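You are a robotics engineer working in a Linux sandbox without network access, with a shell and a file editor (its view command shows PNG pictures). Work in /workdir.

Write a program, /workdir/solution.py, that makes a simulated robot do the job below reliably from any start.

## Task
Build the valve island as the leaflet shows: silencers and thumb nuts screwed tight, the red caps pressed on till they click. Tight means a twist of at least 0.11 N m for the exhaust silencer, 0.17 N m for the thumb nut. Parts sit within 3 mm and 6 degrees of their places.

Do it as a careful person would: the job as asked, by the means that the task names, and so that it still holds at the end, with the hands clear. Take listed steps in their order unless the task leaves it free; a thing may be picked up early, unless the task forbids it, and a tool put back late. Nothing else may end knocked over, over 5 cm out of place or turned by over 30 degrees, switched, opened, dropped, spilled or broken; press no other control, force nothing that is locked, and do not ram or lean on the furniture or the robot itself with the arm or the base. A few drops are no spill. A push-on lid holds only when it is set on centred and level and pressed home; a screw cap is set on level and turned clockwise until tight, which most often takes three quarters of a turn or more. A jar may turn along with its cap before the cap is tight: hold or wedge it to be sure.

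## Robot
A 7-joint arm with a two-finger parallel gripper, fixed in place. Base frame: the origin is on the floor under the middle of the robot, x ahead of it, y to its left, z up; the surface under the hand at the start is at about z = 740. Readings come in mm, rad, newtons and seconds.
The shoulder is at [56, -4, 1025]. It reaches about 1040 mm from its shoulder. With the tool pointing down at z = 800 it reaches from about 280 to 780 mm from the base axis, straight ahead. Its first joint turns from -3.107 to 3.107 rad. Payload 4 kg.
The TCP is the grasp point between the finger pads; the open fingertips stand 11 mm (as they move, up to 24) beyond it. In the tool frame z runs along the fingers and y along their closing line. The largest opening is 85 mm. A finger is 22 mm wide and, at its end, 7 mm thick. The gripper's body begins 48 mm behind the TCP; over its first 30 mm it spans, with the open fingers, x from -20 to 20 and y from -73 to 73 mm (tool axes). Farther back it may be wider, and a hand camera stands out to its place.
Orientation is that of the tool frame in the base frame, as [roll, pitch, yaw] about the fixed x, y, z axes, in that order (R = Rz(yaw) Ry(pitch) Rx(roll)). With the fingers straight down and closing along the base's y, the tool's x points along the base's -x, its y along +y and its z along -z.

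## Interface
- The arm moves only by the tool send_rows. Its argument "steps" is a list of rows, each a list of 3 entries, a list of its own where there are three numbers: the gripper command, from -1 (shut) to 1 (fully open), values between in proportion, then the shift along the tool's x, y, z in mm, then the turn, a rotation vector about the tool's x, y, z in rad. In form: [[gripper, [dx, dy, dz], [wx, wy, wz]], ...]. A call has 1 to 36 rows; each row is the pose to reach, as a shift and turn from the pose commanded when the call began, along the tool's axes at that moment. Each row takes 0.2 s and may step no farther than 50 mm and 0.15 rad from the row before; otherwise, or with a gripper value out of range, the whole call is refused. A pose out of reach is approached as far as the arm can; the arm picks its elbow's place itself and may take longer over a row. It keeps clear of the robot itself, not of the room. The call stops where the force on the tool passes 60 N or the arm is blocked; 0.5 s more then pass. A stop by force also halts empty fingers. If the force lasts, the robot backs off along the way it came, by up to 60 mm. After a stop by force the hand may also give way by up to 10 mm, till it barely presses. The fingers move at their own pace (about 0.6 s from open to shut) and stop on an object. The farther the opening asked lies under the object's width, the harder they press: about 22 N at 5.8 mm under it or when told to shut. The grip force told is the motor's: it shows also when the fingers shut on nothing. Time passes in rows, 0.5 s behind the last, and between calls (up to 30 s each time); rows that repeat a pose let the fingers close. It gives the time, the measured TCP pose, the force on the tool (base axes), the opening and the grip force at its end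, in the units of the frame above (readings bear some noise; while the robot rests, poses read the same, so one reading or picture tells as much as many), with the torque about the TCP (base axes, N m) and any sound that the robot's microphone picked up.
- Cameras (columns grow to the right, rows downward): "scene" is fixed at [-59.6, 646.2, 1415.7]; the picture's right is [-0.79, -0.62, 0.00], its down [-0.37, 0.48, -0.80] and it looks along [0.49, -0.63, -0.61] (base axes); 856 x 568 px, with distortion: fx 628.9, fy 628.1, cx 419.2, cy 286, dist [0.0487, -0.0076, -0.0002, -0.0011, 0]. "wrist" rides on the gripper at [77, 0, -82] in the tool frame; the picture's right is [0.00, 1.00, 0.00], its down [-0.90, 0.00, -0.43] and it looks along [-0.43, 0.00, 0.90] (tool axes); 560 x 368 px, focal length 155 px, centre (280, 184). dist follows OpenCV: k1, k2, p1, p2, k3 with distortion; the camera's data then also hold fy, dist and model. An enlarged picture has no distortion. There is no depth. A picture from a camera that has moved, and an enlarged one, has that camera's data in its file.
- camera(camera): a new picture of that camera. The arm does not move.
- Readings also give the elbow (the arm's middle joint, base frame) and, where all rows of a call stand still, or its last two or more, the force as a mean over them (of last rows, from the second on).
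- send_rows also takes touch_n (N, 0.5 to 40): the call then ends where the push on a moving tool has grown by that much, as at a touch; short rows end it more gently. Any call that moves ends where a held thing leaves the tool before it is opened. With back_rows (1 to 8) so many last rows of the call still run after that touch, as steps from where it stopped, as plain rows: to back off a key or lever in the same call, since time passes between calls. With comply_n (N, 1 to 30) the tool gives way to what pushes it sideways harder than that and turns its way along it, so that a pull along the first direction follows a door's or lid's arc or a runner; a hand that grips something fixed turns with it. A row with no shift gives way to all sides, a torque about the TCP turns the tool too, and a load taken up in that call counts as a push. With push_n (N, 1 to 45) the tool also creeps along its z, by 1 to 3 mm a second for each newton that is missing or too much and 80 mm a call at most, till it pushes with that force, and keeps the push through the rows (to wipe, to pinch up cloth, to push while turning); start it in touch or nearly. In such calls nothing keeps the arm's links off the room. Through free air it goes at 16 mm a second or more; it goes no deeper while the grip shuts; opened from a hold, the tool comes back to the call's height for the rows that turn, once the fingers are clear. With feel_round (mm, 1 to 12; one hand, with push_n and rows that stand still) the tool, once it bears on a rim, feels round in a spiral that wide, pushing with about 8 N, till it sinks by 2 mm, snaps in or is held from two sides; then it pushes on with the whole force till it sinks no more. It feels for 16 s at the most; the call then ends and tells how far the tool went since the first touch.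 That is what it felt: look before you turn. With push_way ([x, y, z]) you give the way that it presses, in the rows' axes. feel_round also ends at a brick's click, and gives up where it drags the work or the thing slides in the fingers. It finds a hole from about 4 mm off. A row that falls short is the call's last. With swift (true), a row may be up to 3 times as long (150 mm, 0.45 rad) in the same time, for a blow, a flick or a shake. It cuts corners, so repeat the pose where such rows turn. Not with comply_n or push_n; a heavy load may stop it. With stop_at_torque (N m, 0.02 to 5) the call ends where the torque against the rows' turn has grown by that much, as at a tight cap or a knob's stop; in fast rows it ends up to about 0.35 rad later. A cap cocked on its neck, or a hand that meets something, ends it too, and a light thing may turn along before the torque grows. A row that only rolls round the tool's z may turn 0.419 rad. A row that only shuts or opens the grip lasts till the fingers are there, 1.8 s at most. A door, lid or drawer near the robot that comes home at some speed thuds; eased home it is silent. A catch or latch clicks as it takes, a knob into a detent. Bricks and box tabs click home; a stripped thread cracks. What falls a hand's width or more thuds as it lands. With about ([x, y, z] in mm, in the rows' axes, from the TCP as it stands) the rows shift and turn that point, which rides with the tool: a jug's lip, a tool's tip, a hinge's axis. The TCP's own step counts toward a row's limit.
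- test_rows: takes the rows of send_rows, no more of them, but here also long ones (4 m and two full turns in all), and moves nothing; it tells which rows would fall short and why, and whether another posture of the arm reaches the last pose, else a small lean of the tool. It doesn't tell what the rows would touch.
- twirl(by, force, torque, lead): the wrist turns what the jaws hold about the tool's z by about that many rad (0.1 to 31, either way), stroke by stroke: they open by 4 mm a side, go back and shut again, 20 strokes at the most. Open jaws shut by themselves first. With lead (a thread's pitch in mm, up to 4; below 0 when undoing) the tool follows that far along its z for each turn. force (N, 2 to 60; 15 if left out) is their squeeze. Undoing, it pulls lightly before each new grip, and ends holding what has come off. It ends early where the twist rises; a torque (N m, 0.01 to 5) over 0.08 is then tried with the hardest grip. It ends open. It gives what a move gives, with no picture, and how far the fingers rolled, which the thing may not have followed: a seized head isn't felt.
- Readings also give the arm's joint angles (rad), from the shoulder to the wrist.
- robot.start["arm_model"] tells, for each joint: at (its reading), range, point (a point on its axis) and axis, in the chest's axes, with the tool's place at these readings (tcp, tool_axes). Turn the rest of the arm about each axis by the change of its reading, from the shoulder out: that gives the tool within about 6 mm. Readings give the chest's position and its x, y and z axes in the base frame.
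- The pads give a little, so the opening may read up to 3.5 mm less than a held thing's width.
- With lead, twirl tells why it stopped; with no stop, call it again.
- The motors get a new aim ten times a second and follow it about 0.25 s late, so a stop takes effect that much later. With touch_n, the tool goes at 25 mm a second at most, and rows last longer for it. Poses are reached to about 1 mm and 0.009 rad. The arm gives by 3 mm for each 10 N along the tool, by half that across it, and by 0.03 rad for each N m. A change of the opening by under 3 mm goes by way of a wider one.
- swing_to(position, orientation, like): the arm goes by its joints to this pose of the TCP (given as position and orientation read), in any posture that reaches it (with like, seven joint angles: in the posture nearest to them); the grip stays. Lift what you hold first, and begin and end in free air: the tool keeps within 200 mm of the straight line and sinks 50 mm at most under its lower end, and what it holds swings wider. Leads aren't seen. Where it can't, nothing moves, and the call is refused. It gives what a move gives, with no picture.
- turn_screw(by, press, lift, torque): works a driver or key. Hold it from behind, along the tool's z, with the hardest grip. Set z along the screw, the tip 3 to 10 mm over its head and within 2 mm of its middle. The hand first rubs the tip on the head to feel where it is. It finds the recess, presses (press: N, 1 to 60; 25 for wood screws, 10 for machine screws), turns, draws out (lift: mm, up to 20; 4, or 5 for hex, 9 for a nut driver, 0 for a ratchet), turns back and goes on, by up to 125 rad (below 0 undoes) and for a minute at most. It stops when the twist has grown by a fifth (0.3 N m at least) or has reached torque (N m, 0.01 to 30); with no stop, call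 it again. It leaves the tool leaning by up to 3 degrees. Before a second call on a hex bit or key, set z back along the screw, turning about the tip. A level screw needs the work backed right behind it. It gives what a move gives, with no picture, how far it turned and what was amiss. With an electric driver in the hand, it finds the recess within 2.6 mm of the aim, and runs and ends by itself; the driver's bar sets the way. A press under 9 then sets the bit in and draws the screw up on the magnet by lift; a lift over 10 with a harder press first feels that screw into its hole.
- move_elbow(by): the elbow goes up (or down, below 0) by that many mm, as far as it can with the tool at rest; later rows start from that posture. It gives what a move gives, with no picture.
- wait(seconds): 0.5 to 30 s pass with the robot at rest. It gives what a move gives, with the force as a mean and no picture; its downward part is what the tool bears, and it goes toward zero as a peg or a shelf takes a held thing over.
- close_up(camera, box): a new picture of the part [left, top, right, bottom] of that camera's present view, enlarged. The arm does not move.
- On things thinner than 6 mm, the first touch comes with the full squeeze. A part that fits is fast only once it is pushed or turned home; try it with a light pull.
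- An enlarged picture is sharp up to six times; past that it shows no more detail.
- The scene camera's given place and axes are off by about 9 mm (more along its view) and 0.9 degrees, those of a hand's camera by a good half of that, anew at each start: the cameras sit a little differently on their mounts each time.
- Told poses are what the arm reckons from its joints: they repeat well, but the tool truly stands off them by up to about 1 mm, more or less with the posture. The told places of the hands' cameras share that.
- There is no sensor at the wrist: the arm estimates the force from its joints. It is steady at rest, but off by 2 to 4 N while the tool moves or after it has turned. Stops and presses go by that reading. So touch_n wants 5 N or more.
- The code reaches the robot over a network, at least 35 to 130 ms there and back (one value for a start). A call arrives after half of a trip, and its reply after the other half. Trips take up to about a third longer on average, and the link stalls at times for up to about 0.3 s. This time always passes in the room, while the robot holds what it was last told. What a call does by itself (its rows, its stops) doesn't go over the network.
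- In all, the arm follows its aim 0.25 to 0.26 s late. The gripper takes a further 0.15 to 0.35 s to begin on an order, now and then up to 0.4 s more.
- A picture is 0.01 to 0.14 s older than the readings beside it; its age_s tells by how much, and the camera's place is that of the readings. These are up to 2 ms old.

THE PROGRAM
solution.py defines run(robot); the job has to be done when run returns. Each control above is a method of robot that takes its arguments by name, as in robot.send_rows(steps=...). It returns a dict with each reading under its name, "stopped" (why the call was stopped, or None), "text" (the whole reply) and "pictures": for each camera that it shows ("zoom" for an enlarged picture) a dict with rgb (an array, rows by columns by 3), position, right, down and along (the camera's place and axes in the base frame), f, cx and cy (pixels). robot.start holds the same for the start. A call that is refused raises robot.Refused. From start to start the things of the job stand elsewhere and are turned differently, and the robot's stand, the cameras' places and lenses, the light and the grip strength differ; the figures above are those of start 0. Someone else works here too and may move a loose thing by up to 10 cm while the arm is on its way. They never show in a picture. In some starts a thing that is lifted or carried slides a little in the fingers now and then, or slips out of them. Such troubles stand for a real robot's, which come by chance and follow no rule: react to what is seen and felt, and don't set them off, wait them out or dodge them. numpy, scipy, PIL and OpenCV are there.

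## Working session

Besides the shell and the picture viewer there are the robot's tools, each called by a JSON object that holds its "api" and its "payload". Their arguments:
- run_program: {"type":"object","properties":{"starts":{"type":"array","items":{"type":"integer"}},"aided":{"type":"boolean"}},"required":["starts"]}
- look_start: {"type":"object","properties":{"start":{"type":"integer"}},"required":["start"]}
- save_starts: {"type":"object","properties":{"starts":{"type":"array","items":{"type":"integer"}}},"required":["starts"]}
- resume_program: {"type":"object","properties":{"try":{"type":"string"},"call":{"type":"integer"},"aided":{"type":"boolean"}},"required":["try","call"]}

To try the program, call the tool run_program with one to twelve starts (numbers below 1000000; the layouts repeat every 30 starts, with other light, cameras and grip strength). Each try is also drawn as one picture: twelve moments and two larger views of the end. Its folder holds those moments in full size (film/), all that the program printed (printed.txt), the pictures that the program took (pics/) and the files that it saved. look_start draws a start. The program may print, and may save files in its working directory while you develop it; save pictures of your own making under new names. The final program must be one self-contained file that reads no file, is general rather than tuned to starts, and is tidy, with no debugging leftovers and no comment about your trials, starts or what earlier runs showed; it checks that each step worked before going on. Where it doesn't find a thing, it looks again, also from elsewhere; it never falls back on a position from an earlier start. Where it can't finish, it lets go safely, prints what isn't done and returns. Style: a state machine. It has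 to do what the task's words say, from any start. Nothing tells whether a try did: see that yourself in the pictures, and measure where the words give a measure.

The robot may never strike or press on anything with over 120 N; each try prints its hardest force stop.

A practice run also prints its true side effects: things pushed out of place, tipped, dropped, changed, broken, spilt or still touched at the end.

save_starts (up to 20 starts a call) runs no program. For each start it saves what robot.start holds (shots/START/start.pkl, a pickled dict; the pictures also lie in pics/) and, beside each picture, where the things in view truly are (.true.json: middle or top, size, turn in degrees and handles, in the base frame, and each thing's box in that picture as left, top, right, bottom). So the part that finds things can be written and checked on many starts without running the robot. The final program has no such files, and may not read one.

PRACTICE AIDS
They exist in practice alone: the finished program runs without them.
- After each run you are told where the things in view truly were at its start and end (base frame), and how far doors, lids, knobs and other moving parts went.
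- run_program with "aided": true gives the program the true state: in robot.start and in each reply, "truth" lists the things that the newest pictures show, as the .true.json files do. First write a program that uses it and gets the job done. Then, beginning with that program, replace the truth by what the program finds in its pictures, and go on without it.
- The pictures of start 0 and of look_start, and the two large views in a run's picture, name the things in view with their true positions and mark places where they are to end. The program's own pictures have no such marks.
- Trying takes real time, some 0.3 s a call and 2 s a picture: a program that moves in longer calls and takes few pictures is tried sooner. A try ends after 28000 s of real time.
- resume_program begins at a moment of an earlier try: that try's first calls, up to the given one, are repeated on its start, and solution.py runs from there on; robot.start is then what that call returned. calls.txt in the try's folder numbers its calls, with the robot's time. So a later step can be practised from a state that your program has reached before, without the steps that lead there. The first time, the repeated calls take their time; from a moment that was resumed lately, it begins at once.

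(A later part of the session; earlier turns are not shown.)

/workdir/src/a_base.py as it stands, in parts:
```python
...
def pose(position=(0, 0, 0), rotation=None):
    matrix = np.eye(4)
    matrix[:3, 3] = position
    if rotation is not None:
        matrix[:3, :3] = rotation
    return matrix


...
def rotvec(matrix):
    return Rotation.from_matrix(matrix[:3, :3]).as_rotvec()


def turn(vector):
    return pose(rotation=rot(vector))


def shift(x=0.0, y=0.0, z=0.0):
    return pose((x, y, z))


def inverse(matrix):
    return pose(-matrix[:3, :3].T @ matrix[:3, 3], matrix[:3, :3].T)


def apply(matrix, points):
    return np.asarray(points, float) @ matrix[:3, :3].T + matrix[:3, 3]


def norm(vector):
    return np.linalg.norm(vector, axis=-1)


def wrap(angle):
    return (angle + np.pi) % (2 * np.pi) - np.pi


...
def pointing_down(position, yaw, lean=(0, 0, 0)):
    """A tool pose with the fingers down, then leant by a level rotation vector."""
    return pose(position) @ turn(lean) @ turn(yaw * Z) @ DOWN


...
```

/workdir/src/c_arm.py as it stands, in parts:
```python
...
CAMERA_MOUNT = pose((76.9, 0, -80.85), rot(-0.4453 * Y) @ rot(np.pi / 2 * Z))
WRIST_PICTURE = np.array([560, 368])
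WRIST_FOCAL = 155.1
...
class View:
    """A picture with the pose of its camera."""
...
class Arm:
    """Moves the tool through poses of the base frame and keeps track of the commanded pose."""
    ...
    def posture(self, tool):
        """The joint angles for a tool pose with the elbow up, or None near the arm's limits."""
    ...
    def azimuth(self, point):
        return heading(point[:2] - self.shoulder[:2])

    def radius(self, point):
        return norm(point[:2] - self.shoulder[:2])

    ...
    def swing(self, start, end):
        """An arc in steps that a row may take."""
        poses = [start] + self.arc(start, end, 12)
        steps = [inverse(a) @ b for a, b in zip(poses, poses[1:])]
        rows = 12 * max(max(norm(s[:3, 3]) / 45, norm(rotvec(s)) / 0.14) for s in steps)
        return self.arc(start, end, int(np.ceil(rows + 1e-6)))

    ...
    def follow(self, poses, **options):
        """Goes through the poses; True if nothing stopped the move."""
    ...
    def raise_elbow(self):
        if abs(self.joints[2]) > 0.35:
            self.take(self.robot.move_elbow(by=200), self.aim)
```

```bash
cd /workdir; cat src/c_arm.py; cat tmp/t_man.py
```

```text
# ---------------------------------------------------------------- arm and hand camera

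CAMERA_MOUNT = pose((76.9, 0, -80.85), rot(-0.4453 * Y) @ rot(np.pi / 2 * Z))
WRIST_PICTURE = np.array([560, 368])
WRIST_FOCAL = 155.1
FULL_GAP = 85.0


class Trouble(Exception):
    """A step did not go as planned; the state machine decides what follows."""


class View:
    """A picture with the pose of its camera."""

    def __init__(self, picture, correction=np.eye(4), gap=FULL_GAP):
        self.rgb = np.asarray(picture["rgb"])
        axes = np.array([picture["right"], picture["down"], picture["along"]], float).T
        self.told = pose(picture["position"], Rotation.from_matrix(axes).as_matrix())
        self.tool = self.told @ inverse(CAMERA_MOUNT)
        self.focal = picture["f"]
        self.centre = np.array([picture["cx"], picture["cy"]]) - 0.5
        self.size = np.array(self.rgb.shape[1::-1])
        self.gap = gap
        self.correct(correction)

    def correct(self, correction):
        self.pose = self.told @ correction
        self.eye = self.pose[:3, 3]

    def project(self, points):
        local = (points - self.eye) @ self.pose[:3, :3]
        return local[..., :2] / np.maximum(local[..., 2:], 1e-3) * self.focal + self.centre

    def on_level(self, pixels, z):
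        """Where the rays through these pixels meet the level plane at height z."""
        flat = (np.asarray(pixels, float) - self.centre) / self.focal
        rays = flat @ self.pose[:3, :2].T + self.pose[:3, 2]
        return self.eye + rays * (z - self.eye[2]) / np.minimum(rays[..., 2:], -1e-3)

    def scale(self, point):
        """Pixels per mm at a point."""
        return self.focal / max((point - self.eye) @ self.pose[:3, 2], 1.0)

    def contains(self, pixels, margin=0):
        return np.all((pixels >= margin) & (pixels <= self.size - 1 - margin), axis=-1)

    def plan(self, image, frame, x_range, y_range, step):
        """The image as it falls on the x-y plane of a frame, and which cells it covers."""
        xs, ys = np.meshgrid(np.arange(*x_range, step), np.arange(*y_range, step))
        pixels = self.project(apply(frame, np.dstack([xs, ys, 0 * xs])))
        return sample(image, pixels), self.contains(pixels)


def sample(image, pixels):
    """Bilinear values of an image at an array of pixels (n x m x 2)."""
    pixels = np.clip(pixels, -1e4, 1e4).astype(np.float32)
    return cv2.remap(image, pixels[..., 0], pixels[..., 1], cv2.INTER_LINEAR,
                     borderMode=cv2.BORDER_REPLICATE)


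class Arm:
    """Moves the tool through poses of the base frame and keeps track of the commanded pose."""

    def __init__(self, robot):
        self.robot = robot
        model = robot.start["arm_model"]
        joints = np.array(model["point"]) + robot.start["chest position"]
        self.shoulder = np.array([*joints[0, :2], joints[1, 2]])
        self.upper, self.fore = norm(joints[3] - joints[1]), norm(joints[5] - joints[3])
        self.hand = norm(joints[5] - robot.start["chest position"] - model["tcp"])
        self.limits = np.array(model["range"])
        self.correction = np.eye(4)
        self.bias, self.bias_count = np.zeros(3), 0
        self.opening = FULL_GAP
        self.aim, self.trust = None, 0
        self.take(robot.start)
        self.seen(robot.start["pictures"]["wrist"])

    # readings

    def take(self, reply, expected=None):
        """Notes a reply. Readings scatter about the commanded pose, so they are averaged."""
        self.reply = reply
        self.gap = reply["finger_gap"]
        self.joints = np.array(reply["joint angles"])
        self.stopped = reply.get("stopped") or ""
        self.heard = str(reply.get("heard") or "")
        self.force = np.array(reply.get("mean force") or reply["contact_force"])
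        self.tool = pose(np.array(reply["position"]) + self.bias,
                         Rotation.from_euler("xyz", reply["orientation"]).as_matrix())
        if expected is not None:
            off, twist = self.tool[:3, 3] - expected[:3, 3], rotvec(self.tool @ inverse(expected))
            if norm(off) < 3 and norm(twist) < 0.02:
                self.trust = min(self.trust + 1, 6)
                self.aim = pose(expected[:3, 3] + off / self.trust,
                                rot(twist / self.trust) @ expected[:3, :3])
                return
        self.aim, self.trust = self.tool.copy(), 1

    def seen(self, picture):
        """Makes a view of a hand picture, and keeps the pose readings in the pictures' frame."""
        view = View(picture, self.correction, self.gap)
        self.bias_count += 1
        change = (view.tool[:3, 3] - self.reply["position"] - self.bias) / min(self.bias_count, 12)
        self.bias = self.bias + change
        self.aim[:3, 3] += change
        self.tool = view.tool
        return view

    def look(self, point=None, zoom=1.0):
        """A hand picture, enlarged about a point."""
        if point is None:
            return self.seen(self.robot.camera(camera="wrist")["pictures"]["wrist"])
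        local = apply(inverse(self.tool @ CAMERA_MOUNT @ self.correction), point)
        half = WRIST_PICTURE / 2 / zoom
        middle = local[:2] / max(local[2], 1.0) * WRIST_FOCAL + WRIST_PICTURE / 2
        middle = np.clip(middle, half, WRIST_PICTURE - half)
        box = [int(round(v)) for v in (*(middle - half), *(middle + half))]
        return self.seen(self.robot.close_up(camera="wrist", box=box)["pictures"]["zoom"])

    # reach

    def posture(self, tool):
        """The joint angles for a tool pose with the elbow up, or None near the arm's limits."""
        wrist = tool[:3, 3] - self.hand * tool[:3, 2] - self.shoulder
        cosine = (wrist @ wrist - self.upper ** 2 - self.fore ** 2) / (2 * self.upper * self.fore)
        bend = np.arccos(np.clip(cosine, -1, 1))
        pitch = (np.arctan2(norm(wrist[:2]), wrist[2])
                 - np.arctan2(self.fore * np.sin(bend), self.upper + self.fore * np.cos(bend)))
        local = (rot(heading(wrist) * Z) @ rot((pitch + bend) * Y)).T @ tool[:3, :3]
        roll = np.arctan(local[1, 2] / (local[0, 2] + 1e-9))
        local = rot(-roll * Z) @ local
        flex = np.arctan2(local[0, 2], local[2, 2])
        spin = wrap(np.pi - heading((rot(-flex * Y) @ local)[:, 0]))
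        angles = np.array([heading(wrist), pitch, 0, bend, -roll, flex, spin])
        inside = (np.all(angles > self.limits[:, 0] + (0.1, 0.1, 0, 0.25, 0.1, 0.1, 0.15))
                  and np.all(angles < self.limits[:, 1] - (0.1, 0.1, 0, 0.03, 0.1, 0.1, 0.15)))
        return angles if inside else None

    def azimuth(self, point):
        return heading(point[:2] - self.shoulder[:2])

    def radius(self, point):
        return norm(point[:2] - self.shoulder[:2])

    def spin(self, tool):
        """The tool's yaw against the outward direction; the last joint follows this closely."""
        return wrap(yaw_and_lean(tool)[0] - self.azimuth(tool[:3, 3]))

    def arc(self, start, end, count):
        """Poses from start to end round the shoulder, turning the way the last joint allows."""
        def polar(tool):
            point = tool[:3, 3]
            return np.r_[self.azimuth(point), self.radius(point), point[2], self.spin(tool),
                         yaw_and_lean(tool)[1]]
        first, last = polar(start), polar(end)
        if norm(start[:3, 3] - self.aim[:3, 3])  < 400 and abs(first[3] - self.joints[6]) > 4.5:
            first[3] += 2 * np.pi * np.sign(self.joints[6])
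        poses = []
        for azimuth, radius, z, spin, *lean in np.linspace(first, last, count + 1)[1:]:
            point = self.shoulder + radius * np.array([np.cos(azimuth), np.sin(azimuth), 0])
            poses.append(pointing_down((*point[:2], z), azimuth + spin, lean))
        return poses

    def swing(self, start, end):
        """An arc in steps that a row may take."""
        poses = [start] + self.arc(start, end, 12)
        steps = [inverse(a) @ b for a, b in zip(poses, poses[1:])]
        rows = 12 * max(max(norm(s[:3, 3]) / 45, norm(rotvec(s)) / 0.14) for s in steps)
        return self.arc(start, end, int(np.ceil(rows + 1e-6)))

    @staticmethod
    def line(start, end, step):
        """Poses along a straight line, at most step apart."""
        way, twist = end[:3, 3] - start[:3, 3], rotvec(end @ inverse(start))
        count = int(np.ceil(max(norm(way) / step, norm(twist) / 0.12, 1e-6)))
        return [pose(start[:3, 3] + way * t, rot(twist * t) @ start[:3, :3])
                for t in np.linspace(0, 1, count + 1)[1:]]

    # motion

    def rows(self, poses):
        local = [inverse(self.aim) @ target for target in poses]
        grip = float(np.clip(2 * self.opening / FULL_GAP - 1, -1, 1))
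        return [[grip, p[:3, 3].tolist(), rotvec(p).tolist()] for p in local]

    def follow(self, poses, **options):
        """Goes through the poses; True if nothing stopped the move."""
        while poses:
            turned = [norm(rotvec(inverse(self.aim) @ p)) > 2.9 for p in poses[:36]] + [True]
            count = turned.index(True)
            self.take(self.robot.send_rows(steps=self.rows(poses[:count]), **options),
                      poses[count - 1])
            if self.stopped or self.trust == 1:
                return False
            poses = poses[count:]
        return True

    def grip(self, opening):
        self.opening = opening
        self.take(self.robot.send_rows(steps=self.rows([self.aim])), self.aim)

    def raise_elbow(self):
        if abs(self.joints[2]) > 0.35:
            self.take(self.robot.move_elbow(by=200), self.aim)


import pickle,sys
exec(open('src/a_base.py').read()+open('src/c_arm.py').read())
def thin_dark(view,size):
    grey=cv2.GaussianBlur(view.rgb[...,1].astype(np.float32),(0,0),0.5)+8
    return 1-grey/cv2.morphologyEx(grey,cv2.MORPH_CLOSE,np.ones((size,size)))
def template(angle,step):
    c=np.arange(-100,100.01,0.5); xs,ys=np.meshgrid(c,c)
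    x=xs*np.cos(angle)+ys*np.sin(angle); y=-xs*np.sin(angle)+ys*np.cos(angle)
    px=abs((x+17.5)%35-17.5); inside=abs(x)<87.5
    frame=(px<14)&(abs(y)<30)&~((px<10.5)&(abs(y)<26.5)); ring=(np.hypot(px,(y+7)%14-7)<4.4)&(abs(y)<21)
    t=(inside&(frame|ring)).astype(np.float32); m=((abs(x)<92)&(abs(y)<34)).astype(np.float32)
    k=int(step*2); t=cv2.GaussianBlur(t,(0,0),3.5)[::k,::k]; m=m[::k,::k]
    t=(t-t[m>0].mean())*m
    return t/np.sqrt((t**2).sum()),m
def cands(view):
    step=2.5
    grey=np.log(view.rgb[...,1].astype(np.float32)+10)
    plan,ok=view.plan(grey,shift(z=773),(-400,1100),(-900,1100),step)
    plan=(plan-cv2.GaussianBlur(plan,(0,0),6))*ok
    best=(0,)
    for a in np.radians(np.arange(0,180,4)):
        t,m=template(a,step)
        s=-cv2.matchTemplate(plan,t,cv2.TM_CCORR)/np.sqrt(np.maximum(cv2.matchTemplate(plan**2,m,cv2.TM_CCORR),0)+2)
        _,v,_,(i,j)=cv2.minMaxLoc(s)
        if v>best[0]: best=(round(v,2),-300+i*step,-800+j*step,round(np.degrees(a)))
    return best
import time
for s in range(20):
    st=pickle.load(open(f'shots/{s}/start.pkl','rb')); t=time.time()
    print(s,cands(View(st['pictures']['scene'])),cands(View(st['pictures']['wrist'])),round(time.time()-t,1))
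```

```bash
cd /workdir; cat tmp/ba.py; cat tmp/meas.py; cat exp_base.py; cat mont.py
```

```text
import json,pickle,numpy as np,cv2,sys
from scipy.spatial.transform import Rotation as Ro
from scipy.optimize import least_squares
np.set_printoptions(precision=3,suppress=True,linewidth=200)
L=pickle.load(open('runs/004_start0/log.pkl','rb'))
CAM=np.array([76.9,0,-80.85])
def rings(rgb):
    g=rgb.astype(np.float32)[...,1]
    bg=cv2.morphologyEx(g,cv2.MORPH_CLOSE,cv2.getStructuringElement(cv2.MORPH_ELLIPSE,(25,25)))
    d=1-g/bg
    n,lab,st,ce=cv2.connectedComponentsWithStats((d>0.33).astype(np.uint8))
    out=[]
    for i in range(1,n):
        x,y,w,h,a=st[i]
        if not 20<a<400 or x<3 or y<3: continue
        m=(lab[y-2:y+h+2,x-2:x+w+2]==i)
        px=rgb[y-2:y+h+2,x-2:x+w+2][m].astype(float).mean(0)
        ys,xs=np.nonzero(m); ev=np.linalg.eigvalsh(np.cov(xs,ys))
        if a<0.93*4*np.pi*np.sqrt(ev[0]*ev[1]) or ev[1]>5*ev[0] or px[0]<1.12*px[1] or px[0]>2.1*px[1]: continue
        m=cv2.dilate(m.astype(np.uint8),np.ones((3,3)))>0
        dd=d[y-2:y+h+2,x-2:x+w+2]; W=np.clip((dd-.15)/.35,0,1)*m
        ys,xs=np.mgrid[y-2:y-2+W.shape[0],x-2:x-2+W.shape[1]]
        out.append(((W*xs).sum()/W.sum()+.5,(W*ys).sum()/W.sum()+.5))
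    return np.array(out)
obs=[]
for p,o,w,t,*_ in L:
    R=Ro.from_euler('xyz',o).as_matrix(); p=np.array(p)
    uv=rings(w['rgb']); Rc=np.array([w['right'],w['down'],w['along']]).T
    d=np.c_[(uv-[w['cx'],w['cy']])/w['f'],np.ones(len(uv))]@Rc.T
    P=w['position']+d*((770-w['position'][2])/d[:,2])[:,None]
    keep=(abs(P[:,0]-466)<30)&(abs(P[:,1]+110)<90); P=P[keep]; uv=uv[keep]
    print(len(uv),P.mean(0),'bias',w['position']-R@CAM-p)
    if len(uv)!=15: continue
    o=np.argsort(P[:,1]).reshape(5,3); o=np.array([k[np.argsort(P[k,0])] for k in o]).ravel()
    obs.append((w,Rc,uv[o]))
def res(x,free=False):
    a,b=x[10:12]
    G=np.array([[j*b,i*a,0] for i in range(-2,3) for j in(-1,0,1)])@Ro.from_euler('z',x[9]).as_matrix().T+x[6:9]
    out=[]
    for k,(w,Rc,uv) in enumerate(obs):
        R=Rc@Ro.from_rotvec(x[3:6]).as_matrix(); t=w['position']+Rc@x[:3]
        if free: t=t+x[13+6*k:16+6*k]; R=Ro.from_rotvec(x[16+6*k:19+6*k]).as_matrix()@R
        c=(G-t)@R
        out.append((c[:,:2]/c[:,2:]*w['f']*x[12]+[w['cx'],w['cy']]-uv).ravel())
    if free: out.append((x[13:].reshape(-1,6)/[.5,.5,.5,.001,.001,.001]).ravel()*0.08)
    return np.concatenate(out)
x0=np.r_[np.zeros(6),466,-110,770,0,35,13,1]
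s=least_squares(res,x0,x_scale='jac'); print(s.x,s.fun.std()); print(s.fun.reshape(-1,15,2).mean(1).T, s.fun.reshape(-1,15,2).std(1).T)
s=least_squares(res,np.r_[s.x,np.zeros(6*len(obs))],args=(True,),x_scale='jac'); np.set_printoptions(precision=4);print(s.x[:13],s.fun.std()); print(s.x[13:].reshape(-1,6))
pickle.dump(s.x,open('tmp/ba0.pkl','wb'))
import pickle,numpy as np,cv2
from scipy.spatial.transform import Rotation as Ro
np.set_printoptions(precision=2,suppress=True,linewidth=200)
X=pickle.load(open('tmp/ba0.pkl','rb'))
L=pickle.load(open('runs/005_start0/log.pkl','rb'))
class V:
    def __init__(s,w,X=X):
        Rc=np.array([w['right'],w['down'],w['along']]).T
        s.R=Rc@Ro.from_rotvec(X[3:6]).as_matrix(); s.t=w['position']+Rc@X[:3]; s.f=w['f']; s.c=np.array([w['cx'],w['cy']])-.5; s.rgb=w['rgb']
    def proj(s,P):
        c=(P-s.t)@s.R; return c[...,:2]/c[...,2:]*s.f+s.c
    def hit(s,uv,z):
        d=np.r_[(np.array(uv)-s.c)/s.f,1]@s.R.T; return s.t+d*(z-s.t[2])/d[2]
    def rect(s,O,ex,ey,xr,yr,res=8,grid=5,gain=1.3):
        xs=np.arange(xr[0],xr[1],1/res); ys=np.arange(yr[1],yr[0],-1/res)
        P=np.array(O)+xs[None,:,None]*np.array(ex)+ys[:,None,None]*np.array(ey)
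        uv=s.proj(P).astype(np.float32); im=cv2.remap(s.rgb,uv[...,0],uv[...,1],cv2.INTER_CUBIC)
        im=np.clip(255*(im/255.)**.7*gain/1.3,0,255).astype(np.uint8); ov=im.copy()
        for x in range(int(np.ceil(xr[0]/grid))*grid,xr[1],grid):
            u=int(round((x-xr[0])*res)); cv2.line(ov,(u,0),(u,9999),(0,255,255),1); cv2.putText(im,str(x),(u+1,10),0,.33,(255,255,0))
        for y in range(int(np.ceil(yr[0]/grid))*grid,yr[1],grid):
            u=int(round((yr[1]-y)*res)); cv2.line(ov,(0,u),(9999,u),(0,255,255),1); cv2.putText(im,str(y),(1,u-1),0,.33,(255,255,0))
        return cv2.addWeighted(im,.75,ov,.25,0)
views={}
for l in L[:-1]: views.setdefault(l[3],[]).append(V(l[2]))
def save(ims,f,cols=3):
    h=max(i.shape[0] for i in ims);w=max(i.shape[1] for i in ims); M=np.zeros((h*((len(ims)+cols-1)//cols),w*cols,3),np.uint8)
    for k,i in enumerate(ims): M[k//cols*h:k//cols*h+i.shape[0],k%cols*w:k%cols*w+i.shape[1]]=i
    cv2.imwrite(f,M[...,::-1])
# manifold frame: x from the AIR IN end to the far end, y to the back
MO=np.array([X[6],X[7],X[8]]); a=X[9]-np.pi/2; EX=np.array([np.cos(a),np.sin(a),0]); EY=np.array([-np.sin(a),np.cos(a),0]); EZ=np.array([0,0,1.])
if __name__=='__main__':
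    ims=[views['port1'][0].rect(MO,EX,EY,(-175,-95),(-35,35)),views['port1'][2].rect(MO,EX,EY,(-175,-95),(-35,35)),views['stud2'][2].rect(MO,EX,EY,(80,160),(-35,35)),
     views['pocket'][0].rect(MO,EX,EY,(-40,40),(-35,35)),views['pocket'][2].rect(MO,EX,EY,(-40,40),(-35,35)),views['pocket'][2].rect(MO+[0,0,5],EX,EY,(-40,40),(-35,35)),
     views['stud1'][0].rect(MO+[0,0,48],EX,EY,(-140,-60),(-35,35)),views['stud1'][1].rect(MO-104*EX,EY,EZ,(-40,40),(-10,60)),views['stud2'][3].rect(MO+104*EX,EY,EZ,(-40,40),(-10,60))]
    save(ims,'tmp/a.png')
import numpy as np, pickle, time
from scipy.spatial.transform import Rotation as Ro
np.set_printoptions(precision=4,suppress=True,linewidth=200)
def pose(r):
    return np.array(r['position'],float), Ro.from_euler('xyz',r['orientation']).as_matrix()
def down(yaw,tilt=0):
    return Ro.from_euler('z',yaw).as_matrix()@np.diag([1.,-1,-1])@Ro.from_euler('y',tilt).as_matrix()
CAM=np.array([77,0,-81.]); CR=np.array([[0,1,0],[-.9025,0,-.4307],[-.4307,0,.9025]])
class A:
    def __init__(s,robot):
        s.robot=robot; s.r=robot.start; s.g=1.; s.log=[]; s.cp,s.cR=pose(s.r)
    def rep(s,tag):
        p1,R1=pose(s.r)
        print(tag,'err',(p1-s.cp).round(2),Ro.from_matrix(R1@s.cR.T).as_rotvec().round(4),s.r['stopped'],s.r['joint angles'],s.r['clock'],s.r['contact_force'],s.r['finger_gap'],s.r['finger_force'])
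    def move(s,p,R,hold=0,step=40,**kw):
        p0,R0=s.cp,s.cR
        d=R0.T@(np.array(p)-p0); w=Ro.from_matrix(R0.T@R).as_rotvec()
        n=int(max(1,np.ceil(np.linalg.norm(d)/step),np.ceil(np.linalg.norm(w)/0.14)))
        rows=[[s.g,list(map(float,d*min(k,n)/n)),list(map(float,w*min(k,n)/n))] for k in range(1,n+1+hold)]
        s.r=s.robot.send_rows(steps=rows,**kw)
        s.cp,s.cR=np.array(p,float),R
        s.rep('move%d'%n)
    def wait(s,t=0.5):
        s.r=s.robot.wait(seconds=t); s.rep('  wait')
    def pic(s,box=None,cam='wrist',tag=None):
        r=s.robot.close_up(camera=cam,box=box) if box else s.robot.camera(camera=cam)
        s.log.append((s.r['position'],s.r['orientation'],list(r['pictures'].values())[0],tag,s.r['joint angles'],s.r['finger_gap']))
    def zoom(s,P,z,tag=None):
        p,R=pose(s.r); c=CR@(R.T@(np.array(P)-p)-CAM); u=280+155.1*c[0]/c[2]; v=184+155.1*c[1]/c[2]
        w,h=280/z,184/z; u=np.clip(u,w,560-w); v=np.clip(v,h,368-h)
        s.pic([int(round(x)) for x in (u-w,v-h,u+w,v+h)],tag=tag)
    def save(s):
        pickle.dump(s.log,open('log.pkl','wb'))
def tip(g): return 24.3-57.15+np.sqrt(57.15**2-(g/2-5.3)**2)
BIAS=np.array([.6,0,-.15]); MO=np.array([465.63,-112.39,770.])-BIAS; MA=0.0026-np.pi/2
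def man(x,y,z): return MO+Ro.from_euler('z',MA).apply([x,y,z])
def txt(r): print('    ',' | '.join(l for l in r['text'].split('\n') if not l.startswith(('chest','elbow','joint'))))
class B(A):
    def rep(s,tag):
        p1,R1=pose(s.r)
        if np.linalg.norm(p1-s.cp)>2 or Ro.from_matrix(R1@s.cR.T).magnitude()>.015: s.cp,s.cR=p1,R1
    def gap(s,g,n=5):
        s.g=g/42.5-1; s.r=s.robot.send_rows(steps=[[s.g,[0,0,0],[0,0,0]]]*n)
    def fine(s,p,R):
        s.move(p,R,hold=2)
        for i in range(3):
            p1,R1=pose(s.r); e=p-p1
            print('   fine',e.round(2),Ro.from_matrix(R@R1.T).as_rotvec().round(4))
            if np.hypot(*e[:2])<.3: break
            s.move(s.cp+e,s.cR,hold=2)
    def over(s,P,yaw,z=900):
        p,R=pose(s.r); y0=np.arctan2(R[1,0],R[0,0]); s.move([p[0],p[1],z],down(y0),step=30)
        if abs(yaw-y0)>2.5: s.move([(p[0]+P[0])/2,(p[1]+P[1])/2,z],down((yaw+y0)/2))
        s.move([P[0],P[1],z],down(yaw))
        if abs(s.r['joint angles'][2])>.3: s.r=s.robot.move_elbow(by=200)
    def pick(s,P,yaw,w,h):
        s.g=(w+12)/42.5-1; s.over(P,yaw); p=np.array(P,float)+[0,0,h+tip(w)]
        s.fine(p+[0,0,25],down(yaw)); s.move(s.cp-[0,0,25],s.cR,step=8,hold=1); s.gap(0); txt(s.r)
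    def inhand(s,tag): s.pic([210,150,350,242],tag=tag)
    def touch(s,d,n=6,step=2.,**kw):
        s.move(s.cp-[0,0,d],s.cR,step=step,touch_n=n,**kw); txt(s.r); s.cp[2]=s.r['position'][2]
    def push(s,f,n=8,**kw):
        s.r=s.robot.send_rows(steps=[[s.g,[0,0,0],[0,0,0]]]*n,push_n=f,**kw); txt(s.r); s.cp,s.cR=pose(s.r)
import sys
from PIL import Image, ImageDraw
def mont(files,out,cols=2,scale=1.0):
    ims=[Image.open(f).convert('RGB') for f in files]
    w=int(max(i.width for i in ims)*scale);h=int(max(i.height for i in ims)*scale)
    rows=(len(ims)+cols-1)//cols
    M=Image.new('RGB',(w*cols,h*rows))
    for k,(i,f) in enumerate(zip(ims,files)):
        i=i.resize((int(i.width*scale),int(i.height*scale)),Image.LANCZOS)
        ImageDraw.Draw(i).text((3,3),f[-40:],fill=(255,255,0))
        M.paste(i,((k%cols)*w,(k//cols)*h))
    M.save(out)
if __name__=='__main__':
    mont(sys.argv[4:],sys.argv[1],int(sys.argv[2]),float(sys.argv[3]))
```

View /workdir/start0/pics/000_scene.png

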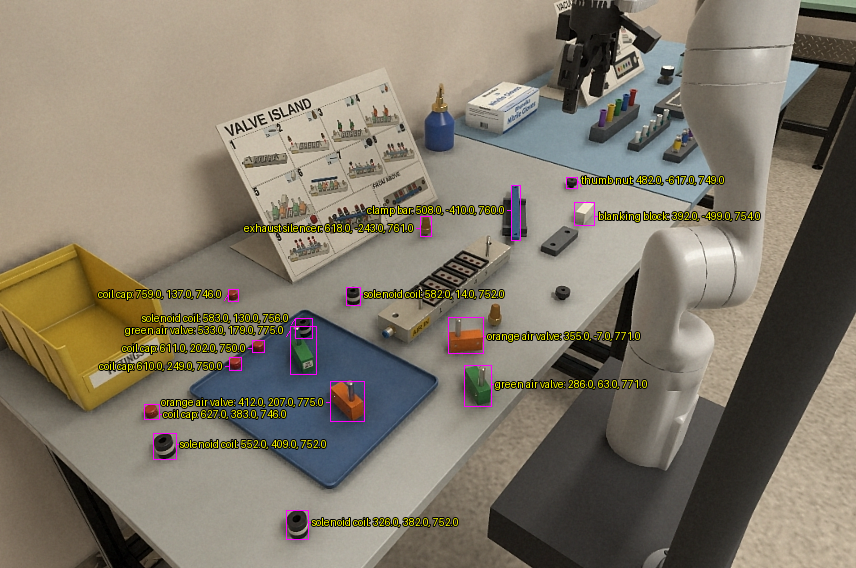

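```bash
cd /workdir; python mont.py tmp/a.png 3 1.0 $(for s in 0 1 2 3 4 5 6 7 8 9 10 11; do ls shots/$s/pics/*wrist.png; done); cat solution.py | head -80; cat shots/2/pics/*wrist*.true.json | head -50
```

```text
import numpy as np, pickle, time
from scipy.spatial.transform import Rotation as Ro
np.set_printoptions(precision=4,suppress=True,linewidth=200)
def pose(r):
    return np.array(r['position'],float), Ro.from_euler('xyz',r['orientation']).as_matrix()
def down(yaw,tilt=0):
    return Ro.from_euler('z',yaw).as_matrix()@np.diag([1.,-1,-1])@Ro.from_euler('y',tilt).as_matrix()
CAM=np.array([77,0,-81.]); CR=np.array([[0,1,0],[-.9025,0,-.4307],[-.4307,0,.9025]])
class A:
    def __init__(s,robot):
        s.robot=robot; s.r=robot.start; s.g=1.; s.log=[]; s.cp,s.cR=pose(s.r)
    def rep(s,tag):
        p1,R1=pose(s.r)
        print(tag,'err',(p1-s.cp).round(2),Ro.from_matrix(R1@s.cR.T).as_rotvec().round(4),s.r['stopped'],s.r['joint angles'],s.r['clock'],s.r['contact_force'],s.r['finger_gap'],s.r['finger_force'])
    def move(s,p,R,hold=0,step=40,**kw):
        p0,R0=s.cp,s.cR
        d=R0.T@(np.array(p)-p0); w=Ro.from_matrix(R0.T@R).as_rotvec()
        n=int(max(1,np.ceil(np.linalg.norm(d)/step),np.ceil(np.linalg.norm(w)/0.14)))
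        rows=[[s.g,list(map(float,d*min(k,n)/n)),list(map(float,w*min(k,n)/n))] for k in range(1,n+1+hold)]
        s.r=s.robot.send_rows(steps=rows,**kw)
        s.cp,s.cR=np.array(p,float),R
        s.rep('move%d'%n)
    def wait(s,t=0.5):
        s.r=s.robot.wait(seconds=t); s.rep('  wait')
    def pic(s,box=None,cam='wrist',tag=None):
        r=s.robot.close_up(camera=cam,box=box) if box else s.robot.camera(camera=cam)
        s.log.append((s.r['position'],s.r['orientation'],list(r['pictures'].values())[0],tag,s.r['joint angles'],s.r['finger_gap']))
    def zoom(s,P,z,tag=None):
        p,R=pose(s.r); c=CR@(R.T@(np.array(P)-p)-CAM); u=280+155.1*c[0]/c[2]; v=184+155.1*c[1]/c[2]
        w,h=280/z,184/z; u=np.clip(u,w,560-w); v=np.clip(v,h,368-h)
        s.pic([int(round(x)) for x in (u-w,v-h,u+w,v+h)],tag=tag)
    def save(s):
        pickle.dump(s.log,open('log.pkl','wb'))
def tip(g): return 24.3-57.15+np.sqrt(57.15**2-(g/2-5.3)**2)
BIAS=np.array([.6,0,-.15]); MO=np.array([465.63,-112.39,770.])-BIAS; MA=0.0026-np.pi/2
def man(x,y,z): return MO+Ro.from_euler('z',MA).apply([x,y,z])
def txt(r): print('    ',' | '.join(l for l in r['text'].split('\n') if not l.startswith(('chest','elbow','joint'))))
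class B(A):
    def rep(s,tag):
        p1,R1=pose(s.r)
        if np.linalg.norm(p1-s.cp)>2 or Ro.from_matrix(R1@s.cR.T).magnitude()>.015: s.cp,s.cR=p1,R1
    def gap(s,g,n=5):
        s.g=g/42.5-1; s.r=s.robot.send_rows(steps=[[s.g,[0,0,0],[0,0,0]]]*n)
    def fine(s,p,R):
        s.move(p,R,hold=2)
        for i in range(3):
            p1,R1=pose(s.r); e=p-p1
            print('   fine',e.round(2),Ro.from_matrix(R@R1.T).as_rotvec().round(4))
            if np.hypot(*e[:2])<.3: break
            s.move(s.cp+e,s.cR,hold=2)
    def over(s,P,yaw,z=900):
        p,R=pose(s.r); y0=np.arctan2(R[1,0],R[0,0]); s.move([p[0],p[1],z],down(y0),step=30)
        if abs(yaw-y0)>2.5: s.move([(p[0]+P[0])/2,(p[1]+P[1])/2,z],down((yaw+y0)/2))
        s.move([P[0],P[1],z],down(yaw))
        if abs(s.r['joint angles'][2])>.3: s.r=s.robot.move_elbow(by=200)
    def pick(s,P,yaw,w,h):
        s.g=(w+12)/42.5-1; s.over(P,yaw); p=np.array(P,float)+[0,0,h+tip(w)]
        s.fine(p+[0,0,25],down(yaw)); s.move(s.cp-[0,0,25],s.cR,step=8,hold=1); s.gap(0); txt(s.r)
    def inhand(s,tag): s.pic([210,150,350,242],tag=tag)
    def touch(s,d,n=6,step=2.,**kw):
        s.move(s.cp-[0,0,d],s.cR,step=step,touch_n=n,**kw); txt(s.r); s.cp[2]=s.r['position'][2]
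    def push(s,f,n=8,**kw):
        s.r=s.robot.send_rows(steps=[[s.g,[0,0,0],[0,0,0]]]*n,push_n=f,**kw); txt(s.r); s.cp,s.cR=pose(s.r)
def run(robot):
    t0=time.time()
    a=B(robot); a.wait(); a.cp,a.cR=pose(a.r); MO[2]=771
    for P,yaw,x in (((533,179,744),-114,35),((355,-7,740),-43,70)):
        y=np.radians(yaw); a.pick(P,y,52,10)
        a.over(man(x,0,0),MA); T=man(x,0,10+tip(52)); print('T',T)
        a.fine(T+[0,0,10],down(MA)); a.touch(14); a.push(10,feel_round=2); a.inhand('valve'); a.gap(62)
    y=np.radians(-58.5); a.pick((508,-409.5,756),y,16,2); a.over(man(0,-14,0),MA); T=man(0,-14,28+2+tip(16)); print('T',T)
    a.fine(T+[0,0,22],down(MA)); a.pic(tag='bar'); a.inhand('bar'); a.pic([210,0,350,92],tag='bar'); a.touch(26); a.push(8,feel_round=3); a.pic(tag='bar'); a.gap(26)
    print('real',time.time()-t0)
    for P,x in (((296.3,-221.8,740),-101),((482,-617,740),101)):
        if x>0: 
            a.g=0; a.over((420,-500,0),-1.0); R=Ro.from_rotvec(.3*np.array([-.82,-.57,0])).as_matrix()@down(-.97)
            p=np.array([482,-617,740+14.])-R[:,2]*17; a.move(p+[0,0,40],R); a.move(p,R,step=8,hold=1); a.gap(0); txt(a.r); a.move(p+[0,0,100],R); a.move([400,-250,880],R); q=np.array([297,-222,740+14.])-R[:,2]*17; a.move(q+[0,0,10],R); a.touch(12); a.gap(42); a.move(q+[0,0,50],R); P=(297,-222,740)
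        a.pick(P,0,25,9); a.over(man(x,-14,0),0); T=man(x,-14,44+9+tip(25)); print('T',T)
        a.fine(T+[0,0,6],down(0)); a.inhand('nut'); a.touch(18); a.inhand('nut')
        a.push(6); a.push(8,feel_round=2)
{"time_s": 0.0, "things": [{"name": "green air valve", "centre": [236.0, 248.0, 771.0], "size": [20.0, 52.0, 62.0], "yaw": -90.0, "tilt": 0, "foot_top_z": [740.0, 802.0], "box": [356, 10, 380, 50]}, {"name": "solenoid coil", "centre": [456.0, 511.0, 752.0], "size": [23.0, 23.0, 25.0], "yaw": 72.0, "tilt": 0, "foot_top_z": [740.0, 765.0], "box": [437, 135, 455, 146]}, {"name": "green air valve", "centre": [235.0, 386.0, 771.0], "size": [20.0, 52.0, 62.0], "yaw": 21.0, "tilt": 0, "foot_top_z": [740.0, 802.0], "box": [416, 10, 469, 44]}, {"name": "solenoid coil", "centre": [105.0, 375.0, 752.0], "size": [23.0, 23.0, 25.0], "yaw": 158.0, "tilt": 0, "foot_top_z": [740.0, 765.0]}, {"name": "orange air valve", "centre": [122.0, 563.0, 775.0], "size": [20.0, 52.0, 62.0], "yaw": 137.0, "tilt": 0, "foot_top_z": [744.0, 806.0]}, {"name": "solenoid coil", "centre": [543.0, 405.0, 752.0], "size": [23.0, 23.0, 25.0], "yaw": -27.0, "tilt": 0, "foot_top_z": [740.0, 765.0], "box": [389, 166, 403, 176]}, {"name": "orange air valve", "centre": [-30.0, 604.0, 750.0], "size": [20.0, 52.0, 62.0], "yaw": -24.0, "tilt": 90, "foot_top_z": [740.0, 760.0]}, {"name": "solenoid coil", "centre": [161.0, 650.0, 756.0], "size": [23.0, 23.0, 25.0], "yaw": 47.0, "tilt": 0, "foot_top_z": [744.0, 769.0]}, {"name": "blanking block", "centre": [524.0, -50.0, 754.0], "size": [20.0, 52.0, 28.0], "yaw": -92.0, "tilt": 0, "foot_top_z": [740.0, 768.0], "box": [233, 156, 244, 176]}, {"name": "clamp bar", "centre": [633.0, 84.0, 760.0], "size": [224.0, 16.0, 8.0], "yaw": -39.0, "tilt": 0, "foot_top_z": [756.0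, 764.0], "box": [262, 172, 311, 223]}, {"name": "coil cap", "centre": [188.0, 810.0, 746.0], "size": [17.0, 17.0, 13.0], "yaw": -173.0, "tilt": 0, "foot_top_z": [740.0, 753.0]}, {"name": "coil cap", "centre": [136.0, 617.0, 750.0], "size": [17.0, 17.0, 13.0], "yaw": 130.0, "tilt": 0, "foot_top_z": [744.0, 757.0]}, {"name": "coil cap", "centre": [160.0, 701.0, 750.0], "size": [17.0, 17.0, 13.0], "yaw": -144.0, "tilt": 0, "foot_top_z": [744.0, 757.0]}, {"name": "coil cap", "centre": [384.0, 471.0, 746.0], "size": [17.0, 17.0, 13.0], "yaw": 28.0, "tilt": 0, "foot_top_z": [740.0, 753.0], "box": [435, 107, 447, 114]}, {"name": "exhaust silencer", "centre": [450.0, 156.0, 761.0], "size": [22.0, 22.0, 42.0], "yaw": -31.0, "tilt": 0, "foot_top_z": [740.0, 782.0], "box": [308, 134, 317, 143]}, {"name": "thumb nut", "centre": [360.0, 234.0, 749.0], "size": [25.0, 25.0, 18.0], "yaw": -141.0, "tilt": 0, "foot_top_z": [740.0, 758.0], "box": [342, 94, 354, 106]}]}
```

View /workdir/tmp/a.png

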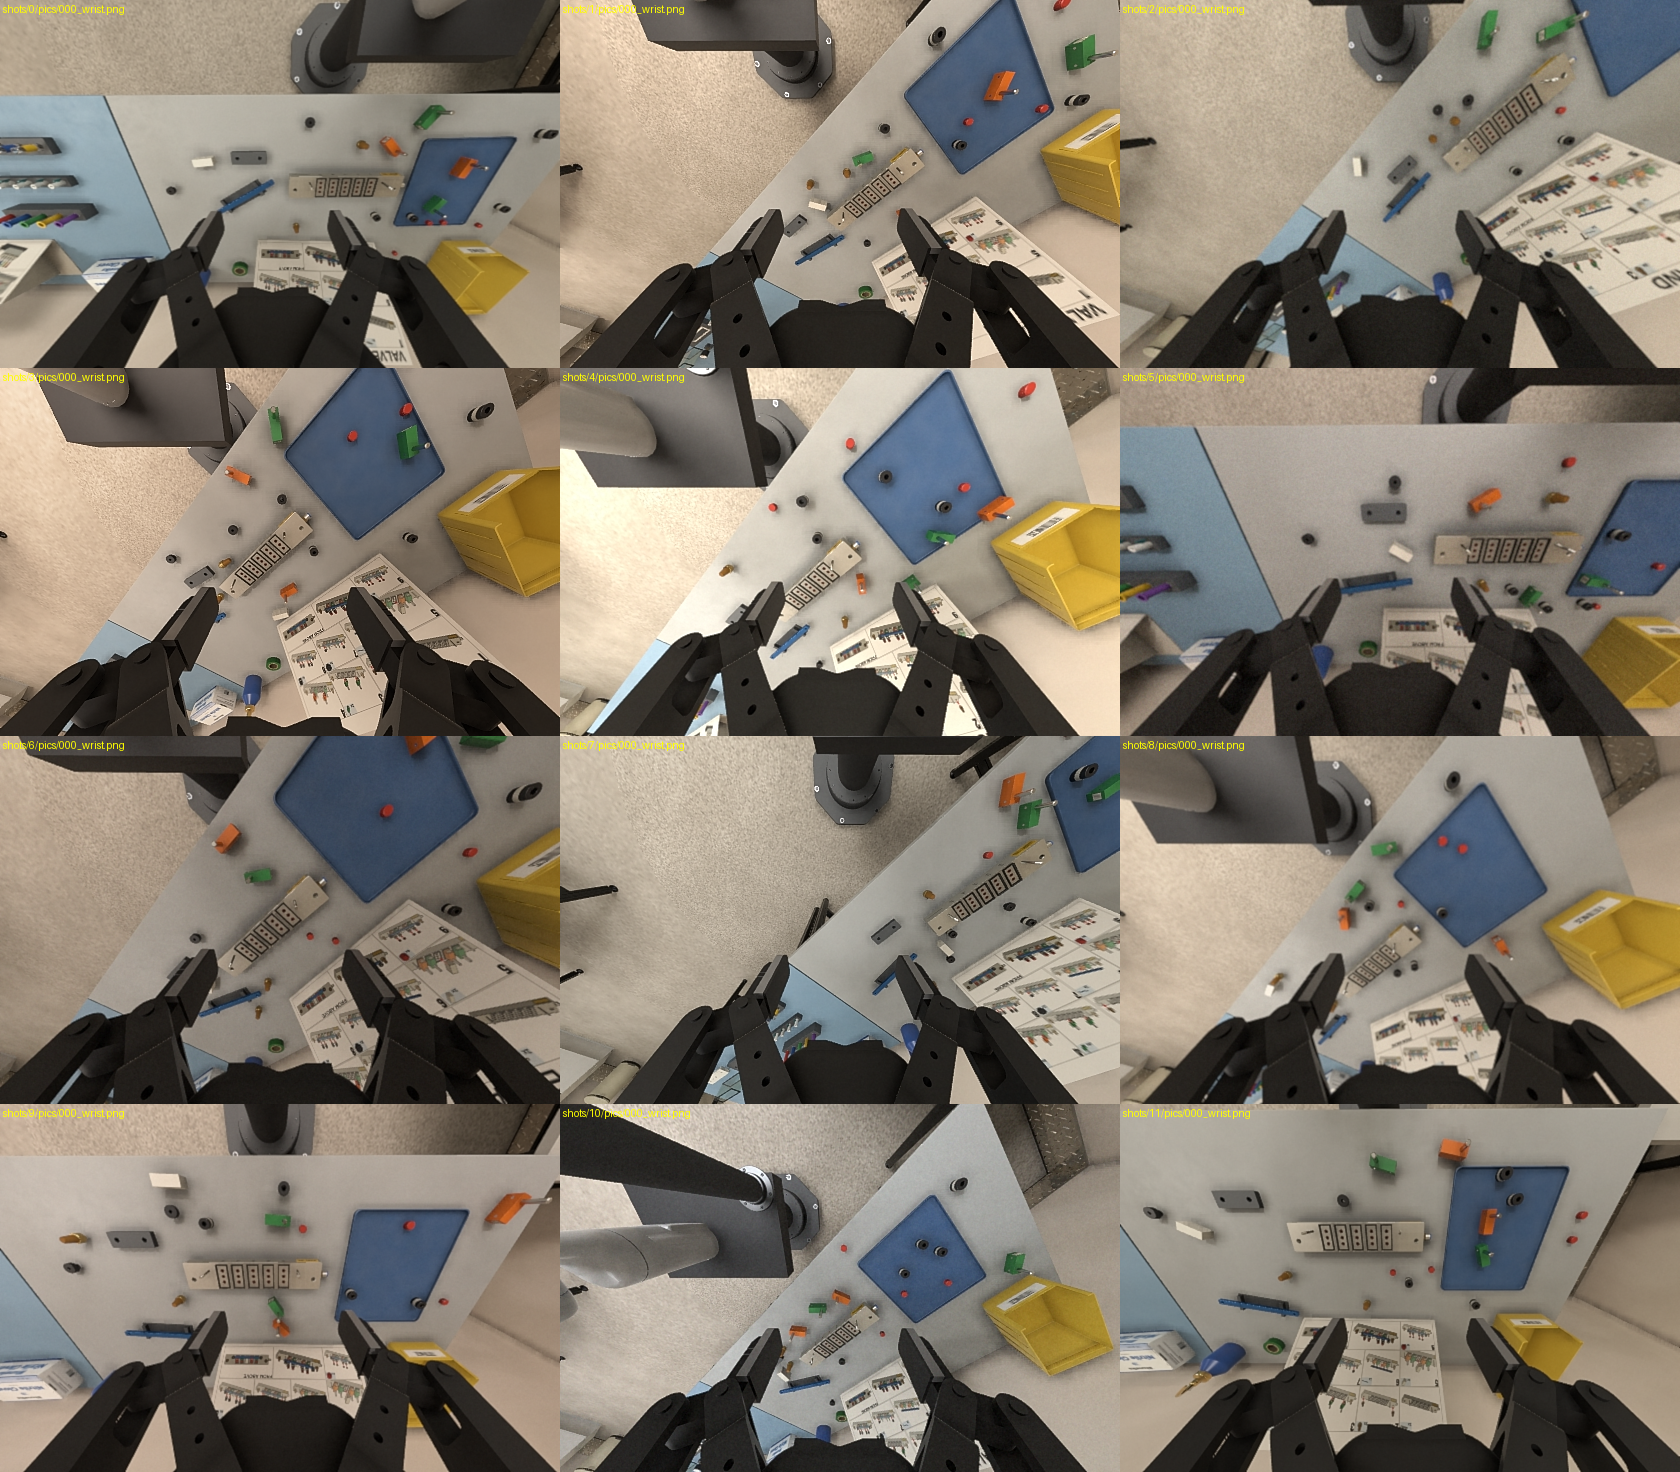

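```bash
cd /workdir; python - <<'E'
s=open('src/c_arm.py').read()
s=s.replace("""        if norm(start[:3, 3] - self.aim[:3, 3])  < 400 and abs(first[3] - self.joints[6]) > 4.5:
            first[3] += 2 * np.pi * np.sign(self.joints[6])
""","""        first[3] = self.joints[6] + wrap(first[3] - self.joints[6])
""")
open('src/c_arm.py','w').write(s)
E
cat > tmp/collect.py <<'E'
import pickle,time
def template(angle,step):
    c=np.arange(-100,100.01,0.5); xs,ys=np.meshgrid(c,c)
    x=xs*np.cos(angle)+ys*np.sin(angle); y=-xs*np.sin(angle)+ys*np.cos(angle)
    px=abs((x+17.5)%35-17.5); inside=abs(x)<87.5
    frame=(px<14)&(abs(y)<30)&~((px<10.5)&(abs(y)<26.5)); ring=(np.hypot(px,(y+7)%14-7)<4.4)&(abs(y)<21)
    t=(inside&(frame|ring)).astype(np.float32); m=((abs(x)<92)&(abs(y)<34)).astype(np.float32)
    k=int(step*2); t=cv2.GaussianBlur(t,(0,0),3.5)[::k,::k]; m=m[::k,::k]
    t=(t-t[m>0].mean())*m
    return t/np.sqrt((t**2).sum()),m
def cands(view):
    step=2.5
    grey=np.log(view.rgb[...,1].astype(np.float32)+10)
    plan,ok=view.plan(grey,shift(z=773),(-400,1100),(-900,1100),step)
    plan=(plan-cv2.GaussianBlur(plan,(0,0),6))*ok
    best=(0,)
    for a in np.radians(np.arange(0,180,4)):
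        t,m=template(a,step)
        s=-cv2.matchTemplate(plan,t,cv2.TM_CCORR)/np.sqrt(np.maximum(cv2.matchTemplate(plan**2,m,cv2.TM_CCORR),0)+2)
        _,v,_,(i,j)=cv2.minMaxLoc(s)
        if v>best[0]: best=(round(v,2),-300+i*step,-800+j*step,a)
    return best
def run(robot):
    t0=time.time(); print('begin',t0%10000)
    a=Arm(robot); log=[]
    def look(tag,p=None,z=1):
        if p is None: pic=robot.camera(camera='wrist')['pictures']['wrist']
        else:
            local = apply(inverse(a.tool @ CAMERA_MOUNT), p); half = WRIST_PICTURE / 2 / z
            m = np.clip(local[:2] / max(local[2], 1.0) * WRIST_FOCAL + WRIST_PICTURE / 2, half, WRIST_PICTURE - half)
            pic=robot.close_up(camera='wrist',box=[int(round(v)) for v in (*(m-half),*(m+half))])['pictures']['zoom']
        log.append((tag,pic,a.gap)); return a.seen(pic)
    def go(T):
        for k in range(40):
            if a.posture(T) is not None: break
            d=T[:3,3]-a.shoulder; d[2]=0; T=pose(-10*d/norm(d))@T
        ok=a.follow(a.swing(a.aim,T)+[T])
        e=inverse(T)@a.tool
        print(ok,k,a.stopped,e[:3,3].round(1),rotvec(e).round(3),(a.joints-a.posture(T)).round(2),a.reply['clock'])
        a.raise_elbow()
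    log.append(('start',robot.start['pictures']['wrist'],85)); log.append(('scene',robot.start['pictures']['scene'],85))
    _,x,y,ang=cands(View(robot.start['pictures']['wrist']))
    M=pose((x,y,771))@turn((ang-np.pi)*Z); yaw=ang-np.pi
    O=M[:3,3]
    def aim_at(yaw,tilt,side,dist):
        T=pointing_down((0,0,0),yaw)@turn(tilt*Y)@turn(side*X)
        eye=O+dist*(-T[:3,2]*0.97+T[:3,0]*0.1)
        T[:3,3]=eye-T[:3,:3]@CAMERA_MOUNT[:3,3]
        return T
    first=np.sign(a.joints[6])
    for dy,tilt,side,dist in((first*1.57,0,0,260),(first*1.57,.35,0,220),(0,0,.3,220),(0,0,-.3,220),(-first*1.57,-.3,0,230)):
        go(aim_at(yaw+np.pi/2+dy,tilt,side,dist)); look('cal',O,2.3)
    for x in (-370,0,370):
        go(pointing_down(apply(M,(x,0,280)),yaw+np.pi/2)); look('wide')
        for y in (-60,190): look('tile',apply(M,(x,y,-31)),2.2)
    seen={}
    for th in robot.start['truth'] if 'truth' in robot.start else []:
        p=np.array(th['centre']); m=apply(inverse(M),p)
        if m[1]<130 and a.radius(p)<690 and (th['name'] not in seen or th['tilt']): seen[th['name']]=(m[0],p)
    for name,(mx,p) in sorted(seen.items(),key=lambda k:-k[1][0]):
        y=a.azimuth(p)
        go(pointing_down((p[0],p[1],900),y)); look('hover '+name,p,2)
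        go(pointing_down((p[0],p[1],850),y)); look('low '+name,p,4 if name!='clamp bar' else 1.2)
        go(pointing_down((p[0],p[1],900),y))
    pickle.dump(log,open('log.pkl','wb'))
    print('end',time.time()%10000,time.time()-t0,a.reply['clock'])
E
cat src/a_base.py src/c_arm.py tmp/collect.py > solution.py
```

```text
(no output)
```

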